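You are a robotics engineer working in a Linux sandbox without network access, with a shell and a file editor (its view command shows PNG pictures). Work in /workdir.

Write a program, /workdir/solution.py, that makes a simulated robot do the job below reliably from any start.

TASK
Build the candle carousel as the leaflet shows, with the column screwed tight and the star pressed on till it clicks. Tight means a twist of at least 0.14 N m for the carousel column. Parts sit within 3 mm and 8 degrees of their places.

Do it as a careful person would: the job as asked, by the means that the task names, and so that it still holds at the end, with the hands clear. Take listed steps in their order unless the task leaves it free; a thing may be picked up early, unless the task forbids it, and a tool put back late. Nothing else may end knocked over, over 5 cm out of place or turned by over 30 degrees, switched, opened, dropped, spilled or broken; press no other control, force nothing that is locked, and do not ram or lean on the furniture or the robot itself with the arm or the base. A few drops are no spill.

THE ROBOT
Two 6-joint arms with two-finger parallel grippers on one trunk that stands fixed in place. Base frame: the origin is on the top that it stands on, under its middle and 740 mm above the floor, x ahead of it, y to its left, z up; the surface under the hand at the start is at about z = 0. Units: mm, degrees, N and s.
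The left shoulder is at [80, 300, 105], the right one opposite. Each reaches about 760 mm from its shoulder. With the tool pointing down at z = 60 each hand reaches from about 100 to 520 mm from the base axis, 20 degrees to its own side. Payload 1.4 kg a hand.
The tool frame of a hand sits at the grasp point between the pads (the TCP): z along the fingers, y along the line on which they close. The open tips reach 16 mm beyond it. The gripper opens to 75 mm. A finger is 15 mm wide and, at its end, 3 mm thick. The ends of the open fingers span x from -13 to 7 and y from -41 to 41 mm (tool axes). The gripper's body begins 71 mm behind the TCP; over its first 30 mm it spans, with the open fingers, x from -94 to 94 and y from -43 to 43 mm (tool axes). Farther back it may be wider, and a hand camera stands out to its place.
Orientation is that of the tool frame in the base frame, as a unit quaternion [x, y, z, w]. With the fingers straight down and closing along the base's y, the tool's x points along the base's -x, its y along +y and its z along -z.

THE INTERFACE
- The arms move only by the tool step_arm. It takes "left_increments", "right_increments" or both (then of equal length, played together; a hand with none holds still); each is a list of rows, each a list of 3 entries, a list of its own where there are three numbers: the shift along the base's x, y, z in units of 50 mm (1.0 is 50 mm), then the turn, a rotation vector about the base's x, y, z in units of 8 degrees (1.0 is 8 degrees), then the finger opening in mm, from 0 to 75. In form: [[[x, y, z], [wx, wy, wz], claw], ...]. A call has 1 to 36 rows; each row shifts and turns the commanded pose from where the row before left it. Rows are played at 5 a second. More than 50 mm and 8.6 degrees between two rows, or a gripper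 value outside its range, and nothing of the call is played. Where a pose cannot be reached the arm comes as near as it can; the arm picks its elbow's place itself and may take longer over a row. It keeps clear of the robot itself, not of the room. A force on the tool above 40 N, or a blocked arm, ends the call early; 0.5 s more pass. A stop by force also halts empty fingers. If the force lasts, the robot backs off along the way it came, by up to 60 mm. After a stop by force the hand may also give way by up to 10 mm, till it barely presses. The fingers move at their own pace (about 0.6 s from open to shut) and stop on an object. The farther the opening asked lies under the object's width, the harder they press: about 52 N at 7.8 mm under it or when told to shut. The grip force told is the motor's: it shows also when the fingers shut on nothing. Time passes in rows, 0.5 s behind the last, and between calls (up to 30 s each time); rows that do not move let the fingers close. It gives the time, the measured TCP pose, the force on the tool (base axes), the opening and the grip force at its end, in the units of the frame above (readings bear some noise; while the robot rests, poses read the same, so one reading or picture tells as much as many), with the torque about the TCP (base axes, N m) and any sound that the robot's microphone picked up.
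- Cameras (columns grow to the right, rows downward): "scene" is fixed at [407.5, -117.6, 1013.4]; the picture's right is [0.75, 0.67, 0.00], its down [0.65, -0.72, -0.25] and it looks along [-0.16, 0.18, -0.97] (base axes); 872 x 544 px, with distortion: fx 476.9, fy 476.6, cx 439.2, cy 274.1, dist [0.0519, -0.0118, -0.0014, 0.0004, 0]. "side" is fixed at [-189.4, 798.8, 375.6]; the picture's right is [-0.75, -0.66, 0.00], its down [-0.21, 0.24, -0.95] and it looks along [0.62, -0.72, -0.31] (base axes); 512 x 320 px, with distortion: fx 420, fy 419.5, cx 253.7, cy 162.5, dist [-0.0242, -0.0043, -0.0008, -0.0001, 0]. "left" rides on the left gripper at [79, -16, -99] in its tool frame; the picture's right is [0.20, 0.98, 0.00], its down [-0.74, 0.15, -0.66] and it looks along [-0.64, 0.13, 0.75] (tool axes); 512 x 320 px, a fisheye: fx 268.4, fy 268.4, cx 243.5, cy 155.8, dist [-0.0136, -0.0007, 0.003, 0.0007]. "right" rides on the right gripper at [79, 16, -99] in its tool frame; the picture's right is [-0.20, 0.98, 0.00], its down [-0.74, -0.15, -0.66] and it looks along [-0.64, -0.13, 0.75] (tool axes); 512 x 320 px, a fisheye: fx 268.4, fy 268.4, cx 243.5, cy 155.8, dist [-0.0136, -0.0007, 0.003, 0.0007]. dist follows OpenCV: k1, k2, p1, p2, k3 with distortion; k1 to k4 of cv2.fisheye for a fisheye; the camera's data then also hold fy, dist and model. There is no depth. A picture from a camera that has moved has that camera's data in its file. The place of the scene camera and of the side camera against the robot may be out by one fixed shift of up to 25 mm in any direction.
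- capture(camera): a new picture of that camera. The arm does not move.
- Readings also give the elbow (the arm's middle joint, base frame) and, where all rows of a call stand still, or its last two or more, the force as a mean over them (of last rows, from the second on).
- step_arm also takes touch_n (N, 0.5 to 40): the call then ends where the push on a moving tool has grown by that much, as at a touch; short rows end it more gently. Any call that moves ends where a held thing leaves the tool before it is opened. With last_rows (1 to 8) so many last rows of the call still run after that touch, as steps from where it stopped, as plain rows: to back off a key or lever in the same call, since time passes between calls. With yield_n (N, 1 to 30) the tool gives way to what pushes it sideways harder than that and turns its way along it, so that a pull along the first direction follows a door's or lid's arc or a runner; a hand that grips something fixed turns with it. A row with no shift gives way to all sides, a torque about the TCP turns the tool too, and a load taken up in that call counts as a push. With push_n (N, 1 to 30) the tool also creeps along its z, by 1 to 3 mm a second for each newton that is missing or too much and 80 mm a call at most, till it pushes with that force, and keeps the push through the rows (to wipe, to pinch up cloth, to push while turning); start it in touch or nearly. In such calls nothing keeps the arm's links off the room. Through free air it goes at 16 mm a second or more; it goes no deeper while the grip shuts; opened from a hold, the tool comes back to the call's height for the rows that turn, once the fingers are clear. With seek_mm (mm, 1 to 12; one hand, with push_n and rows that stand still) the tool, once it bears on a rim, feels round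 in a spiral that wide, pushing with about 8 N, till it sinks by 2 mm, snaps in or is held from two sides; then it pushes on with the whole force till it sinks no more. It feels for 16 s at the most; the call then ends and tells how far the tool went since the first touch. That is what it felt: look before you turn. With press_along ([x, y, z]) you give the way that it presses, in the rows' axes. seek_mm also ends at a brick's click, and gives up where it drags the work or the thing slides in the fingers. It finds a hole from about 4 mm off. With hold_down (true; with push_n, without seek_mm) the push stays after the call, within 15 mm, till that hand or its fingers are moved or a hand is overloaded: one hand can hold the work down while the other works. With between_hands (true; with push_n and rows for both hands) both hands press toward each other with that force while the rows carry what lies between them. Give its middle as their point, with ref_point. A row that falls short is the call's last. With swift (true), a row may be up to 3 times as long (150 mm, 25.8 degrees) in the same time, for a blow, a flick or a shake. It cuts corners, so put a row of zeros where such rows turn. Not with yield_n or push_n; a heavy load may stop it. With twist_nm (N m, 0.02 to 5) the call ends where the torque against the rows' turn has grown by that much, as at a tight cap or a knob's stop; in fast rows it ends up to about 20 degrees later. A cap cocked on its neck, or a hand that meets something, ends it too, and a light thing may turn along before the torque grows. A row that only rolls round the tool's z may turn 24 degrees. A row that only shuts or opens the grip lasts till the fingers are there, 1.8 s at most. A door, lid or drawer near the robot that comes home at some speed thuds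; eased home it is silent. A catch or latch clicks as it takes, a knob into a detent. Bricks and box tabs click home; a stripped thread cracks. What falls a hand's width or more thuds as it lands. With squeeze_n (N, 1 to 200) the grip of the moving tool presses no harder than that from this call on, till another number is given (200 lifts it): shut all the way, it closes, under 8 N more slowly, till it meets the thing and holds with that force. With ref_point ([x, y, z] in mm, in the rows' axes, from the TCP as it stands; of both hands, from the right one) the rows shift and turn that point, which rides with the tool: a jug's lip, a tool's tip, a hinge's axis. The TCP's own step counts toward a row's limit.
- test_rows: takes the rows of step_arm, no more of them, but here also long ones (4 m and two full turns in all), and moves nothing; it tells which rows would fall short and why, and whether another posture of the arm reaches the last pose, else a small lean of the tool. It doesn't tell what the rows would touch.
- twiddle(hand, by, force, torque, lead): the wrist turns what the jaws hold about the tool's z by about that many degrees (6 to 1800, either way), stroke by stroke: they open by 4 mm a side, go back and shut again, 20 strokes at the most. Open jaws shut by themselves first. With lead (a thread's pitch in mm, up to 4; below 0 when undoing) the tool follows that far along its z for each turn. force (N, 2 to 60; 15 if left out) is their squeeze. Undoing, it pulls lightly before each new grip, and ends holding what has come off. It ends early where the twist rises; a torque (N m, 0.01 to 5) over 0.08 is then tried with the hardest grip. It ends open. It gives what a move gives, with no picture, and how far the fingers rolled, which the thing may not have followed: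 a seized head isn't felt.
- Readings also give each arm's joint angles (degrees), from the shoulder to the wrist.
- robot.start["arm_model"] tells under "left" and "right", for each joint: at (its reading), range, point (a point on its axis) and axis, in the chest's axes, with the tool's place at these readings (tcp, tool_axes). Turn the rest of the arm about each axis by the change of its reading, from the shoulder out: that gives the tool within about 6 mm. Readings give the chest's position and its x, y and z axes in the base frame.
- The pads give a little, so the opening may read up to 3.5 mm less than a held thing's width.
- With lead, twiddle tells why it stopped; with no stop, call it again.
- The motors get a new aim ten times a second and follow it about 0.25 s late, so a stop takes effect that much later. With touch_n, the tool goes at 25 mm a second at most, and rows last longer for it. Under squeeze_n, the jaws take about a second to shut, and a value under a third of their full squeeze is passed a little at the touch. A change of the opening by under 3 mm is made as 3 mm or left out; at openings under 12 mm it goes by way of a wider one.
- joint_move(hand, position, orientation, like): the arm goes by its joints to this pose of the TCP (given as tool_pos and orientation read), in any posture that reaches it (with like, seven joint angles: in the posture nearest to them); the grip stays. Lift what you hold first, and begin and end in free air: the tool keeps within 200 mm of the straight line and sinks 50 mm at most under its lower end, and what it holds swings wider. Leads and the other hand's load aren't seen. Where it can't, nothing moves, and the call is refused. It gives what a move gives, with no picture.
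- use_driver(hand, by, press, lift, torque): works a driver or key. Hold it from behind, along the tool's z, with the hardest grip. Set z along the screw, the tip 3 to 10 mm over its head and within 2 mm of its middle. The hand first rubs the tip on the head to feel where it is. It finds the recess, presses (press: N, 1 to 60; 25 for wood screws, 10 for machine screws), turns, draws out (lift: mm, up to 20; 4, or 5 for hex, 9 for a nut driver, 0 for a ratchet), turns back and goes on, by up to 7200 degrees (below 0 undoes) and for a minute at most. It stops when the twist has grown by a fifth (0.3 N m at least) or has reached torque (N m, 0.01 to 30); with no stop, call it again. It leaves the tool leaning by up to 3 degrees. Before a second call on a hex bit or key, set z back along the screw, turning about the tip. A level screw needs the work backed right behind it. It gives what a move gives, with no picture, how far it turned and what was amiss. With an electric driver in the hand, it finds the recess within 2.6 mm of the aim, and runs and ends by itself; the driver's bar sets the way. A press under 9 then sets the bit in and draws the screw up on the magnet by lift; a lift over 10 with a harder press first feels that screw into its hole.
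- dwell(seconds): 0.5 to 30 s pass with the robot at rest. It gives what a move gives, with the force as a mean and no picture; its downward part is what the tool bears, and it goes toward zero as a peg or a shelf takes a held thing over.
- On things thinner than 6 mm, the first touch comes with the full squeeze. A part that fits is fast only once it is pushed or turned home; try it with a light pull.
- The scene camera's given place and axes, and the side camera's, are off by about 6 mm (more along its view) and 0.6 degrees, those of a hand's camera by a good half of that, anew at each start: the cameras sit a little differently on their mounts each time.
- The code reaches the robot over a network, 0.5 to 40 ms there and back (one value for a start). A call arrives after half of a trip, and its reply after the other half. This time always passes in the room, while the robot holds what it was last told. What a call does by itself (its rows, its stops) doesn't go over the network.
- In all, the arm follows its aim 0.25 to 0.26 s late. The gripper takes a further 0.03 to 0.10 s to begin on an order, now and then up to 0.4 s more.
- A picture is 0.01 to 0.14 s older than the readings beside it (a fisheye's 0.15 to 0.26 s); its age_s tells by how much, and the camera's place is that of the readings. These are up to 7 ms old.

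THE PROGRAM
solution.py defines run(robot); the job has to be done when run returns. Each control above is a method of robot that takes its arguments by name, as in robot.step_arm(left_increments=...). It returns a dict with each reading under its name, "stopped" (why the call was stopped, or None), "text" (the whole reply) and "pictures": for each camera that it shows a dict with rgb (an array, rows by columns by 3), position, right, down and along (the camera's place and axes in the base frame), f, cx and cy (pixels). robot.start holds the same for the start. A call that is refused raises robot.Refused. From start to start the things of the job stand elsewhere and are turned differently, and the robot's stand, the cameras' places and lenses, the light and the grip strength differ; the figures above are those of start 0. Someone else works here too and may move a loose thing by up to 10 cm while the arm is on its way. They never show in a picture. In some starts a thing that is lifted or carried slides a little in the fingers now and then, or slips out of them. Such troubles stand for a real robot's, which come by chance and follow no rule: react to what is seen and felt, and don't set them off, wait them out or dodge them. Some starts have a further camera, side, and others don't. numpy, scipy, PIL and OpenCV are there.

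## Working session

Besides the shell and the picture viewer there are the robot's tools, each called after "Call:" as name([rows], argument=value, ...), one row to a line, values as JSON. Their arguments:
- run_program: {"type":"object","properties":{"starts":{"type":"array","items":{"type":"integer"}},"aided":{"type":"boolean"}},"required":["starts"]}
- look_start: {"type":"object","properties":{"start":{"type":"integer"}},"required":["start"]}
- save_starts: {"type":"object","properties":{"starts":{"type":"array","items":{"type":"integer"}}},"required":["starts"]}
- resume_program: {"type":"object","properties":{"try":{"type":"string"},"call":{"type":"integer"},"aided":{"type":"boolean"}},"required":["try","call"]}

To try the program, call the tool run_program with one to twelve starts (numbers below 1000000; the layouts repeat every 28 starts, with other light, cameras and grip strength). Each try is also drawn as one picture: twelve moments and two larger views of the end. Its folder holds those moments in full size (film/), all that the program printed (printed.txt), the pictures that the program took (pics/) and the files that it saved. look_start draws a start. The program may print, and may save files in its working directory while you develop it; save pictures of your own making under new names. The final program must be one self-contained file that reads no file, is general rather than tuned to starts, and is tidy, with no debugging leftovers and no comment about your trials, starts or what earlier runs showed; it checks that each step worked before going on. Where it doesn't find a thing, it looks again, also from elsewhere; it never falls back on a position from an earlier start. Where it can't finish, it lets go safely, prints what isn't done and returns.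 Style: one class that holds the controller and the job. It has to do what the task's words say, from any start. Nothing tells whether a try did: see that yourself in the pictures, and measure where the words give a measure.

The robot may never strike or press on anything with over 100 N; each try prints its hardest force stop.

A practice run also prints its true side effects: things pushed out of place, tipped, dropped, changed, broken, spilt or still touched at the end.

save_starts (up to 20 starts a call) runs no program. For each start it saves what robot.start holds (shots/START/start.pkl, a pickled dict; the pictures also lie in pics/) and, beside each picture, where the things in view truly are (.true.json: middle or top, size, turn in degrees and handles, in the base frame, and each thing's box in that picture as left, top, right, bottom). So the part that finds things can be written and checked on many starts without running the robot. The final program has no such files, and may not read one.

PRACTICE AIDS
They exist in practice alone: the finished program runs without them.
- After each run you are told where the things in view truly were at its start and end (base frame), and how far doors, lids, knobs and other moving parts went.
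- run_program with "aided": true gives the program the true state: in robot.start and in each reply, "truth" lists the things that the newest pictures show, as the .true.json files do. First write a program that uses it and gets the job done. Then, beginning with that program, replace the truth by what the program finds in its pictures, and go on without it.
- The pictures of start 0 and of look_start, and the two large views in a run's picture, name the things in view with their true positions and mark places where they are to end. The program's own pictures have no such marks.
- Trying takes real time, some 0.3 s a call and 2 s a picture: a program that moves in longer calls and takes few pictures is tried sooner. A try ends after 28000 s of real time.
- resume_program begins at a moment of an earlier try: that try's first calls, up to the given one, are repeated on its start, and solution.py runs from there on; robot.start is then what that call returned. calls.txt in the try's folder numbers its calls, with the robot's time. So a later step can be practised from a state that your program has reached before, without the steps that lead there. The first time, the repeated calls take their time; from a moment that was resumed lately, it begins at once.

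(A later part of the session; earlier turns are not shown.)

```bash
cd /workdir && wc -l src/*.py && cat src/c_see.py
```

```text
  354 src/a_geometry.py
  143 src/b_parts.py
  255 src/c_see.py
  297 src/d_move.py
  260 src/e_find.py
  513 src/f_job.py
 1822 total

class CarouselBuilder:
    """The controller and the job."""

    def __init__(self, robot):
        self.robot = robot
        self.covariance = np.zeros((0, 0))
        self.things, self.fastened = [], []
        self.clicks, self.worker, self.troubles, self.dice = 0, None, [], np.random.default_rng(0)
        self.hands = self.left, self.right = self.add_hand("left"), self.add_hand("right")
        self.read(robot.start)
        for hand in self.hands:
            hand.aim = forward(hand.arm, hand.q)[0]
        picture = robot.start["pictures"]["scene"]
        u, _, v = np.linalg.svd(np.transpose([picture["right"], picture["down"], picture["along"]]))
        self.scene = self.add_node("scene", None, frame(picture["position"], u @ v), (15, 15, 15, 0.6, 0.6, 0.6))
        self.mat, self.dish, self.leaflet, self.rack = map(self.add_thing, ("mat", "dish", "leaflet", "rack"))
        self.candles = [self.add_thing("candle", self.rack, frame((x, 0, 4.6))) for x in HOLES]
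        self.wheel, self.star, self.collar, *self.bells, self.yoke, self.column = map(
            self.add_thing, ("wheel", "star", "collar", "bell", "bell", "yoke", "column"))

    # ------------------------------------------------------------ what is believed

    def add_states(self, spreads):
        count = len(self.covariance)
        self.covariance = np.pad(self.covariance, (0, len(spreads)))
        slots = np.arange(count, len(self.covariance))
        self.covariance[slots, slots] = np.square(spreads)
        return slots

    def add_node(self, name, parent, local, spreads, kind=None):
        """A frame that hangs on a parent frame, with an uncertain pose."""
        return Record(name=name, parent=parent, local=local, slots=self.add_states(spreads), kind=kind, arm=None)

    def add_hand(self, name):
        """An arm: its base and tool frames, and its joints' offsets, sag and backlash are uncertain."""
        start = self.robot.start
        arm = arm_from(start["arm_model"][name], np.array(start["chest position"]))
        base = self.add_node(name + " base", None, np.eye(4), np.ones(6))
        self.loosen(base, (3, 3, 3, 0.4, 0.4, 0.4), arm.points[0], afresh=True)
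        hand = self.add_node(name + " hand", base, np.eye(4), (1, 1, 1, 1, 1, 1))
        hand.arm, hand.side, hand.sign = arm, name, np.sign(arm.points[0, 1])
        hand.errors = np.zeros((3, 6))
        hand.error_slots = self.add_states(np.r_[np.repeat((1.4, 2.8), 3), np.full(6, 0.25), BACKLASH])
        hand.eye = self.add_node(name, hand, MOUNTS[name], (4, 4, 4, 0.35, 0.35, 0.35))
        hand.lag = np.c_[np.zeros((6, 2)), FRICTION]
        hand.lag_doubt = np.tile(np.diag(np.square((0.5, 0.15, 0.15))), (6, 1, 1))
        hand.q, hand.held, hand.opening, hand.refused = None, None, 75.0, []
        return hand

    def add_thing(self, kind, parent=None, local=NOWHERE):
        """lost: its place is not known; seat: where it is to be mounted."""
        number = sum(thing.kind is KINDS[kind] for thing in self.things)
        thing = self.add_node(f"{kind} {number + 1}" if number else kind, parent, local, (1, 1, 0.3, 1, 1, 1), KINDS[kind])
        thing.lost, thing.seat, thing.attempts, thing.misses = parent is None, None, 0, 0
        self.things.append(thing)
        return thing

    def loosen(self, node, spreads, pivot=None, afresh=False):
        """Adds to the uncertainty of a node's pose, turning about a pivot in its parent's frame."""
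        lever = np.eye(6)
        if pivot is not None:
            lever[:3, 3:] = skew(pivot - node.local[:3, 3]) * RAD
        if afresh:
            self.covariance[node.slots] = self.covariance[:, node.slots] = 0
        self.covariance[np.ix_(node.slots, node.slots)] += lever * np.square(spreads) @ lever.T

    def locate(self, node, change):
        """A node's pose after a change of the state, and the twist that each state gives it."""
        if node is None:
            return np.eye(4), np.zeros((6, len(change)))
        T, twists = self.locate(node.parent, change)
        if node.arm:
            offset, sag, play = node.errors + change[node.error_slots].reshape(3, 6)
            tool, points, axes = forward(node.arm, node.q + offset + sag * node.loads + play)
            axes = axes @ T[:3, :3].T
            joints = np.vstack([np.cross(carry(T, points), axes).T * RAD, axes.T])
            twists[:, node.error_slots] = np.hstack([joints, joints * node.loads, joints])
            T = T @ tool
        R = T[:3, :3]
        T = T @ nudge(node.local, change[node.slots])
        twists[:3, node.slots[:3]] = twists[3:, node.slots[3:]] = R
        twists[:3, node.slots[3:]] = skew(T[:3, 3]) @ R * RAD
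        return T, twists

    def pose(self, node):
        return self.locate(node, np.zeros(len(self.covariance)))[0]

    def attach(self, thing, parent, pose):
        thing.parent, thing.local = parent, inv(self.pose(parent)) @ pose

    def rides_on(self, thing, node):
        return thing is not None and (thing is node or self.rides_on(thing.parent, node))

    def read(self, reply):
        """Takes over the arms' readings. A joint that has moved may have taken up its backlash anew."""
        for hand in self.hands:
            q = np.delete(reply[hand.side + "_joint angles"], 2)
            tool = forward(hand.arm, q)[0]
            R = Rotation.from_quat(reply[hand.side + "_orientation"]).as_matrix()
            miss = np.r_[reply[hand.side + "_tool_pos"] - tool[:3, 3], rotvec(R @ tool[:3, :3].T)]
            J = jacobian(hand.arm, q, tool[:3, 3])
            q = q + np.linalg.solve(J.T @ J + 3 * np.eye(6), J.T @ miss)
            if hand.q is not None:
                kept, slots = np.exp(-abs(q - hand.q) / 1.0), hand.error_slots[12:]
                hand.errors[2] *= kept
                self.covariance[slots] *= kept[:, None]
                self.covariance[:, slots] *= kept
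                self.covariance[slots, slots] += (1 - kept ** 2) * BACKLASH ** 2
            hand.q, hand.loads = q, loads(hand.arm, q)
            hand.gap, hand.force = reply[hand.side + "_opening"], np.array(reply[hand.side + "_contact_force"])
            hand.torque = np.array(reply[hand.side + "_torque"])
        return reply

    # ------------------------------------------------------------ seeing

    def view(self, eye, picture=None):
        picture = picture or self.robot.capture(camera=eye.name)["pictures"][eye.name]
        image = cv2.GaussianBlur(255 * (picture["rgb"].astype(np.float32) / 255) ** 0.8, (0, 0), 0.6)
        return Record(eye=eye, picture=picture, image=image, maps=None, open=np.ones(image.shape[:2], bool),
                      grippers={hand.name: gripper(-hand.sign, hand.gap) for hand in self.hands})

    def screens(self, view, change):
        """The bodies that can hide others, each with its node and pose."""
        return [(node, node.kind.body if node.kind else view.grippers[node.name], self.locate(node, change)[0])
                for node in [*self.hands, *self.things]
                if node is not self.mat and (node.kind or view.eye is not self.scene)]

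    def edges(self, view, camera, node, T, screens, spacing=3.0):
        """The points and tangents of a node's edges that the camera should see when it is at T."""
        body = node.kind.body if node.kind else view.grippers[node.name]
        eye = carry(inv(T), camera[:3, 3])
        distance = max(norm(eye - body.middle), 60)
        points, tangents, normals = outline(body, eye, spacing * distance / view.picture["f"])
        local = carry(inv(camera) @ T, points)
        pixels = project(view.picture, local)
        seen = inside(view.picture, pixels) & sample(view.open, pixels, False) & (local[:, 2] > 0.45 * norm(local))
        probes = points + 0.12 * normals
        for other, screen, at in [(None, body, T)] + [s for s in screens if s[0] is not node] if node.kind else []:
            M = inv(at) @ T
            seen[seen] = ~hidden(screen, carry(M, eye), carry(M, probes[seen]))
        return carry(T, points[seen]), tangents[seen] @ T[:3, :3].T

    @staticmethod
    def imaged(view, camera, points, tangents):
        """The pixels and normals of edge points, and how the pixels follow the points."""
        local = carry(inv(camera), points)
        pixels = project(view.picture, local[:, None] + np.vstack([np.zeros(3), 0.01 * camera[:3, :3]]))
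        flow = (pixels[:, 1:] - pixels[:, :1]) / 0.01
        return pixels[:, 0], unit(np.einsum("nk,nkj->nj", tangents, flow))[:, ::-1] * [1, -1], flow

    def refine(self, views, nodes, change=None, reach=6.0, rounds=6):
        """Fits the state to the edges in the views; it changes nothing."""
        prior = np.linalg.inv(self.covariance)
        change = np.zeros(len(prior)) if change is None else change.copy()
        edges, reaches = {}, {}
        for step in range(rounds):
            information, pull, tally = prior.copy(), -prior @ change, {node.name: np.zeros(2) for node in nodes}
            placed = {node.name: self.locate(node, change) for node in nodes}
            for view in views:
                camera, camera_twists = self.locate(view.eye, change)
                screens = self.screens(view, change) if step in (0, rounds - 3) else None
                for node in nodes:
                    key, (T, twists) = (view.eye.name, node.name), placed[node.name]
                    if screens is not None:
                        points, tangents = self.edges(view, camera, node, T, screens)
                        edges[key] = carry(inv(T), points), tangents @ T[:3, :3]
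                    if len(edges[key][0]) < 6:
                        continue
                    points, twists = carry(T, edges[key][0]), twists - camera_twists
                    pixels, normals, flow = self.imaged(view, camera, points, edges[key][1] @ T[:3, :3].T)
                    slope = np.einsum("nkj,nj->nk", flow, normals)
                    J = np.c_[slope, np.cross(points, slope) * RAD]
                    doubt = np.sqrt(np.mean(np.sum(J @ (twists @ self.covariance @ twists.T) * J, 1)))
                    within = reaches.setdefault(key, np.clip(2 * doubt, 1.5, reach)) ** max(1 - step / (rounds - 2), 0)
                    offset, clear = match(view.image, pixels, normals, within)
                    weight = clear / (1 + (offset / 0.6 / within) ** 2) / (1.2 * within ** 2) / (1 + clear.sum() / 150)
                    information += twists.T @ (J.T * weight @ J) @ twists
                    pull += twists.T @ (J.T @ (weight * offset))
                    tally[node.name] += clear @ (abs(offset) < 0.9), len(offset)
            change += np.linalg.solve(information, pull)
        return Record(change=change, information=information, surprise=change @ prior @ change,
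                      scores={name: hits / max(count, 20) for name, (hits, count) in tally.items()},
                      counts={name: count for name, (_, count) in tally.items()})

    def accept(self, fit):
        for hand in self.hands:
            hand.errors += fit.change[hand.error_slots].reshape(3, 6)
        for node in [self.scene, *self.things] + [n for hand in self.hands for n in (hand, hand.parent, hand.eye)]:
            node.local = nudge(node.local, fit.change[node.slots])
        covariance = np.linalg.inv(fit.information)
        self.covariance = (covariance + covariance.T) / 2

    def scan(self, view, node, T, changes, pivot=None, screens=()):
        """How well the picture's edges bear out each small change of a node's pose T."""
        if view.maps is None:
            view.maps = edge_maps(view.image)
        camera = self.pose(view.eye)
        points, tangents = self.edges(view, camera, node, T, screens)
        if len(points) < 12:
            return np.zeros(len(changes))
        chosen = np.linspace(0, len(points) - 1, min(len(points), 90)).astype(int)
        pixels, normals, flow = self.imaged(view, camera, points[chosen], tangents[chosen])
        levers = points[chosen] - (T[:3, 3] if pivot is None else pivot)
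        flow = np.concatenate([flow, np.cross(levers[:, :, None], flow, axis=1) * RAD], 1).astype(np.float32)
        u, v = ((changes.astype(np.float32) @ flow[..., k].T + (pixels[:, k] + 0.5).astype(np.float32)).astype(np.int32)
                for k in (0, 1))
        direction = np.round(np.arctan2(normals[:, 1], normals[:, 0]) / np.pi * 12).astype(int) % 12
        _, height, width = view.maps.shape
        return view.maps[direction, v.clip(0, height - 1), u.clip(0, width - 1)].mean(1)

    def regain(self, views, node, spreads, pivot, axes=np.eye(3)):
        """Searches round a node's pose, turning it about a pivot of its own, and returns the best fit."""
        dice, still = np.random.default_rng(0), np.zeros(len(self.covariance))
        screens, poses = [self.screens(view, still) for view in views], [self.pose(node)]
        for count, scale, kept in ((40000, 1, 8), (4000, 0.3, 5), (2000, 0.1, 3)):
            rated = []
            for T in poses:
                changes = ((dice.normal(size=(count, 6)) * spreads * scale).reshape(-1, 3) @ axes.T).reshape(-1, 6)
                changes[0], at = 0, carry(T, pivot)
                ratings = sum(self.scan(view, node, T, changes, at, hiding) for view, hiding in zip(views, screens))
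                rated += [(ratings[i], nudge(frame(at), changes[i]) @ frame(-at) @ T)
                          for i in peaks(ratings, changes, kept if scale == 1 else 1, 7)]
            poses = [T for _, T in sorted(rated, key=lambda entry: -entry[0])[:kept]]
        fits = []
        for moved in inv(self.pose(node.parent)) @ np.array(poses + [self.pose(node)]):
            moved = unspun(node.kind, moved, node.local)
            change = still.copy()
            change[node.slots] = np.r_[moved[:3, 3] - node.local[:3, 3], rotvec(moved[:3, :3] @ node.local[:3, :3].T)]
            fits.append(self.refine(views, [node], change, 3.0, 7))
        return max(fits, key=lambda fit: fit.scores[node.name])

    def observe(self, views, *wanted):
        """Updates the state from the wanted things and those around them; tells which wanted ones are amiss.

        The last one has to be in view; the others count only if they are.
        """
        eyes = np.array([self.pose(view.eye)[:3, 3] for view in views])
        nodes = list(wanted)
        for thing in self.things:
            near = norm(eyes - self.pose(thing)[:3, 3]).min() < 380
            if thing not in wanted and (near or thing is self.mat) and thing is not self.leaflet and not thing.lost:
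                nodes.append(thing)
            if thing.parent is None:
                self.loosen(thing, (0.1, 0.1, 0.01, 0.01, 0.01, 0.05))
        fit = self.refine(views, nodes)
        built = [node.name for node in nodes if self.rides_on(node, self.dish) and node is not wanted[-1]]
        firm = sum((fit.scores[name] - 0.36) * fit.counts[name] for name in built) > 0
        seen = [node for node in nodes if fit.scores[node.name] > (0.2 if firm and node.name in built else CLEAR)]
        amiss = [node for node in wanted if node not in seen and (fit.counts[node.name] > 60 or node is wanted[-1])]
        if any(fit.counts[node.name] for node in nodes if node not in seen):
            fit = self.refine(views, seen, fit.change, 2.0, 4)
        self.accept(fit)
        return amiss
```

```bash
cd /workdir && cat src/e_find.py
```

```text
    # ------------------------------------------------------------ finding things

    def calibrate_eye(self, hand):
        """Finds how a camera sits on its hand from the edges of the fingers."""
        for opening in (28, 75):
            self.grip(hand, opening)
            view = self.view(hand.eye)
            shifts = grid(*[np.arange(-10, 10.1, 1.0)] * 3, [0], [0], [0])
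            ratings = self.scan(view, hand, self.pose(hand), shifts) - 2e-4 * norm(shifts) ** 2
            start = np.zeros(len(self.covariance))
            start[hand.eye.slots[:3]] = -shifts[ratings.argmax(), :3] @ self.pose(hand)[:3, :3]
            fit = self.refine([view], [hand], start, 3.0, 8)
            if fit.scores[hand.name] > 0.3:
                self.accept(fit)

    def beyond_mat(self, points):
        """How far points lie outside the mat's outline."""
        return (abs(carry(inv(self.pose(self.mat)), points)[..., :2]) - (400, 150)).max(-1)

    def leeway(self, thing):
        """How freely a thing can be raised and tilted where it is: most on the mat's edge."""
        T, body = self.pose(thing), thing.kind.body
        if thing.parent:
            return np.array([1, 2, 2])
        if thing in (self.mat, self.leaflet):
            return np.array([0.02, 0.02, 0.02])
        beyond = self.beyond_mat(carry(T, body.skin))
        if beyond.min() < 6 and beyond.max() > -6 and self.beyond_mat(carry(T, body.middle)) > -14:
            return np.array([3, 14, 14])
        return np.array([0.3, 0.5, 0.5] if T[2, 2] > 0.9 else [1, 5, 5])

    def lay(self, thing, T, doubt=8):
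        """Takes a thing as lying free, somewhere about a pose."""
        self.attach(thing, None, T)
        self.loosen(thing, (doubt, doubt, *self.leeway(thing), 12), carry(T, thing.kind.body.middle), afresh=True)

    def look(self, hands, *wanted, search=None):
        """Looks at some things and finds them again if they have shifted; fails if one isn't there.

        search: a thing that is likely to have shifted.
        """
        views = [self.view(hand.eye) for hand in hands]
        if search:
            self.recover(views, search, 4)
        for thing in self.observe(views, *wanted):
            if not self.recover(views, thing):
                thing.lost = True
                raise RuntimeError(f"the {thing.name} is not where it was")

    def recover(self, views, thing, doubt=12):
        """Looks for a thing close to its believed pose: slid in the fingers, turned on its seat or shifted."""
        covariance = self.covariance.copy()
        if thing.parent in self.hands:
            self.loosen(thing, (3, 0.3, 3, 1, 6, 3), PAD)
            fit = self.regain(views, thing, (6, 1, 6, 1, 12, 5), carry(inv(thing.local), PAD), self.pose(thing.parent)[:3, :3])
        elif thing is self.column and thing.parent:
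            return self.recover(views, self.dish, doubt) and not self.observe(views, thing)
        elif thing.parent:
            self.loosen(thing, (doubt / 12, doubt / 12, doubt / 12, 3, 3, 8))
            fit = self.regain(views, thing, (doubt / 4, doubt / 4, doubt / 4, 4, 4, doubt + 2), 10 * UP)
        else:
            self.loosen(thing, (4, 4, *self.leeway(thing) / 3, 3))
            fit = self.regain(views, thing, (doubt, doubt, *self.leeway(thing), 8), thing.kind.body.middle)
        if fit.scores[thing.name] < FAINT or fit.counts[thing.name] < 30:
            self.covariance = covariance
            return False
        self.accept(fit)
        return True

    def unexplained(self, view, thing):
        """The pixels that no other known thing covers. A part that was handled may have fallen into the dish."""
        free, camera = view.open.astype(np.uint8), inv(self.pose(view.eye))
        for other in self.things:
            if other is self.dish and thing.attempts > 1 and thing.kind.paint != "brass":
                continue
            local = carry(camera @ self.pose(other), other.kind.body.skin)
            local = local[local[:, 2] > 0.3 * norm(local)]
            if len(local) and self.mat not in (thing, other) and not other.lost and not self.rides_on(other, thing):
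                cv2.fillConvexPoly(free, cv2.convexHull(project(view.picture, local).round().astype(np.int32)), 0)
        return cv2.erode(free, np.ones((5, 5))) > 0

    def probes(self, thing, rest):
        """Points just inside a resting thing and what rides on it, and just round it: colour, points and weight."""
        dice, body = np.random.default_rng(0), thing.kind.body
        count, riders = int(np.clip(body.radius, 40, 200)), [other for other in self.things if self.rides_on(other, thing)]
        skin = carry(rest, body.skin)
        walls, halo = ConvexHull(skin[:, :2]).equations, dice.choice(skin, count)
        gaps = dice.uniform(3, 3 + body.radius / 4, (count, 1))
        halo[:, :2] *= ((gaps - walls[:, 2]) / np.maximum(halo[:, :2] @ walls[:, :2].T, 1e-6)).min(1, keepdims=True)
        probes = [(thing.kind.paint, halo, -0.5)]
        for rider in riders:
            body = rider.kind.body
            points = dice.choice(body.skin, count)
            points += unit(body.middle - points) * dice.uniform(1, 1 + body.radius / 8, (count, 1))
            probes.append((rider.kind.paint, carry(rest @ inv(self.pose(thing)) @ self.pose(rider), points), 1 / len(riders)))
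        return probes

    def patches(self, view, thing):
        """The poses on the table at which a thing fills its colour best, with ratings."""
        kind, camera, free = thing.kind, inv(self.pose(view.eye)), self.unexplained(view, thing)
        colours = {name: np.where(free, paint, 0.4) for name, paint in paints(view.picture["rgb"]).items()}
        coloured = cv2.dilate(colours[kind.paint], np.ones((5, 5))) > 0.45
        step, turns = max(kind.body.radius / 25, 3), np.arange(0, 360, 15 if kind.period == 15 else 7.5)
        spots = grid(np.arange(100, 680, step), np.arange(-680, 681, step), [0])
        in_dish = norm(spots - self.pose(self.dish)[:3, 3]) < 80
        spots[:, 2] = 7.5 if thing is self.mat else 8 * (self.beyond_mat(spots) < 0) + 8 * (in_dish & (thing is not self.dish))
        if thing is self.leaflet:
            spots, turns = spots[self.beyond_mat(spots) > 50], turns[abs(turns - 270) < 50]
        elif thing is not self.mat and view.eye is not self.scene:
            spots = spots[norm(carry(camera, spots)) < 560]
        found = []
        for tilt in kind.rests:
            rest = turn(tilt, (1, 0, 0)) @ frame(-kind.body.middle)
            rest[2, 3] -= carry(rest, kind.body.skin)[:, 2].min()
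            middles, probes = carry(camera, spots + carry(rest, kind.body.middle)), self.probes(thing, rest)
            likely = spots[(sample(coloured, project(view.picture, middles), False) | (kind.body.radius > 200)) & (middles[:, 2] > 0)]
            poses, ratings = [], []
            for T in turn(turns[turns < (360 if tilt else kind.period)]):
                rating = -0.15 * (tilt != kind.rests[0])
                for paint, points, weight in probes:
                    local = likely[:, None] @ camera[:3, :3].T + carry(camera @ T, points)
                    rating += weight * sample(colours[paint], project(view.picture, local.astype(np.float32)), 0.4).mean(1)
                poses.append(frame(likely) @ T @ rest)
                ratings.append(rating)
            poses, ratings = np.concatenate(poses), np.concatenate(ratings)
            marks = carry(poses, kind.body.middle + np.diag((0, 0, 20))[1:]).reshape(-1, 6)
            found += [(ratings[i], poses[i]) for i in peaks(ratings, marks, 30, max(3 * step, 18)) if ratings[i] > 0.2]
        return found

    def sightings(self, view, thing):
        """The few patches of a thing's colour whose edges look most like it."""
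        screens, reach = self.screens(view, np.zeros(len(self.covariance))), max(thing.kind.body.radius / 15, 3)
        changes = np.random.default_rng(0).normal(size=(4000, 6)) * (reach, reach, 1, 3, 3, 4)
        return sorted(self.patches(view, thing), key=lambda patch: -patch[0] - 1.5 * self.scan(
            view, thing, patch[1], changes, carry(patch[1], thing.kind.body.middle), screens).max())[:5]

    def hunt(self, view, thing):
        """Searches a picture for a thing anywhere on the table; tells whether it is there."""
        before, finds = (thing.parent, thing.local, self.covariance.copy()), []
        last = carry(self.pose(thing), thing.kind.body.middle)
        for rating, T in self.sightings(view, thing):
            self.lay(thing, T, 40)
            reach = max(thing.kind.body.radius / 15, 3)
            fit = self.regain([view], thing, (reach, reach, *self.leeway(thing), 5), thing.kind.body.middle)
            score = fit.scores[thing.name] + 0.12 * (norm(carry(T, thing.kind.body.middle) - last) < 25)
            if score > (CLEAR if view.eye is self.scene else 0.57) and fit.counts[thing.name] > min(thing.kind.body.radius, 70):
                finds.append((rating + 1.5 * score, T, fit))
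        thing.parent, thing.local, self.covariance = before
        sure, T, fit = max(finds, key=lambda find: find[0], default=(0, None, None))
        if sure < 1.4:
            return False
        self.lay(thing, T, 40)
        self.accept(fit)
        thing.lost = False
        return True

    def shadow(self, picture, hand, q):
        """How far each pixel of the scene picture lies from an arm at some angles."""
        centres, radii = self.balls(hand, q)
        local, free = carry(inv(self.pose(self.scene)), centres), np.ones(picture["rgb"].shape[:2], np.uint8)
        for pixel, radius in zip(project(picture, local), (radii + 10) * picture["f"] / local[:, 2]):
            cv2.circle(free, pixel.round().astype(int).tolist(), int(radius), 0, -1)
        return np.minimum(cv2.distanceTransform(free, cv2.DIST_L2, 3), 25)

    def overview(self):
        """The scene camera's view, merged from pictures with the arms folded out of its way."""
        picture = dict(self.robot.start["pictures"]["scene"])
        table = project(picture, carry(inv(self.pose(self.scene)), grid(range(120, 560, 20), range(-540, 541, 20), [10])))
        free = np.zeros(picture["rgb"].shape[:2], np.float32)
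        for _ in range(3):
            for hand in self.hands:
                folds = [self.folded(hand, outward) + lean * np.array([0, 1, 0, -1, 0, 0])
                         for outward, lean in ((15, 0), (-25, 0), (55, 0), (60, 30), (100, 30))]
                self.travel(hand, max(folds, key=lambda q: sample(np.maximum(free, self.shadow(picture, hand, q)), table, 0).sum()))
            rgb = self.robot.capture(camera="scene")["pictures"]["scene"]["rgb"]
            now = np.minimum(*[self.shadow(picture, hand, hand.q) for hand in self.hands])
            share = cv2.GaussianBlur(np.float32((now > free) | (free == 0)), (0, 0), 2)[..., None]
            picture["rgb"], free = np.uint8(picture["rgb"] * (1 - share) + rgb * share), np.maximum(free, now)
            if sample(free, table, 25).min() > 10:
                break
        view = self.view(self.scene, picture)
        view.open = free > 0
        return view

    def glance(self, hand, target):
        """Turns a hand's camera toward a point, staying above all that may stand on the table."""
        bearing = angle(hand.arm.axes[0], np.array([1.0, 0, 0]), target - hand.arm.points[0])
        self.stand_off(hand, np.array([np.clip(bearing, -70, 70), -25, 100, 86, 90, 0]))

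    def haunts(self, thing):
        """Places to look for a thing: where it was, where the scene camera sees its like, and all over."""
        last = carry(self.pose(thing), thing.kind.body.middle)
        for _ in range(2 * (last[2] > -100)):
            yield carry(self.pose(thing), thing.kind.body.middle)
        view = self.overview()
        if self.hunt(view, thing):
            thing.lost = True
            yield from [carry(self.pose(thing), thing.kind.body.middle)] * 2
        yield from [carry(T, thing.kind.body.middle) for _, T in self.sightings(view, thing)][:3]
        yield from sorted(grid((200, 400), range(-480, 481, 160), [20]), key=lambda place: norm(place - last))

    def find(self, thing, high=False):
        """Gets a good look at a thing with a free hand's camera, wherever it has gone."""
        for attempt, target in enumerate(self.haunts(thing)):
            hand = min((hand for hand in self.hands if not hand.held),
                       key=lambda hand: abs(norm(target - hand.arm.points[0]) - 300 - 150 * (attempt % 2)))
            self.park(self.other(hand))
            if high or not self.watch(hand, target, (230, 180, 290, 360), (45, 57, 33, 22), without=[thing]):
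                self.glance(hand, target)
            views, fixed = [self.view(hand.eye)], thing.parent or not thing.kind.hold
            amiss = self.observe(views, thing if fixed else self.mat)
            if fixed and (not amiss or self.recover(views, thing, 25)):
                thing.lost = False
                return
            if thing.parent and attempt == 0:
                self.find(thing.parent)
            elif self.hunt(views[0], thing):
                return
        raise RuntimeError(f"the {thing.name} can't be found")

    def calibrate_arm(self, hand):
        """Learns an arm's errors by looking at the dish from several sides."""
        self.park(self.other(hand))
        for distance, elevation, bearing in ((300, 45, 0), (230, 55, 60), (210, 25, -30), (210, 30, 30)):
            centre = self.pose(self.dish)[:3, 3]
            sight = rot(UP * (bearing + 90)) @ (centre - hand.arm.points[0])
            if self.watch(hand, centre, (distance, distance + 40), (elevation, elevation - 12), sight, without=[self.dish]):
                views = [self.view(hand.eye)]
                if self.observe(views, self.dish) and not self.recover(views, self.dish):
                    self.find(self.dish)

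    def survey(self):
        """Raises the arms, finds everything on the table and ties the cameras and the arms to it."""
        for hand in self.hands:
            self.follow(hand, hand.q + np.outer(np.linspace(0.25, 1, 4), (0, -18, 0, 0, 0, 0)))
            self.park(hand)
            self.calibrate_eye(hand)
        view = self.overview()
        for thing in self.things:
            if thing.parent is None:
                self.hunt(view, thing)
        for thing in (self.mat, self.dish):
            if thing.lost:
                self.find(thing, high=True)
        for hand in self.hands:
            self.park(self.other(hand))
            self.glance(hand, self.pose(self.dish)[:3, 3])
            views = [self.view(hand.eye)]
            if self.recover(views, self.dish, 22):
                self.observe(views, self.dish)
        if self.leaflet.lost:
            with suppress(RuntimeError):
                self.find(self.leaflet, high=True)
        self.find(self.column, high=True)
        for hand in self.hands:
            self.calibrate_arm(hand)
        for thing in self.things:
            if thing.lost and thing is not self.leaflet:
                self.find(thing)
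```

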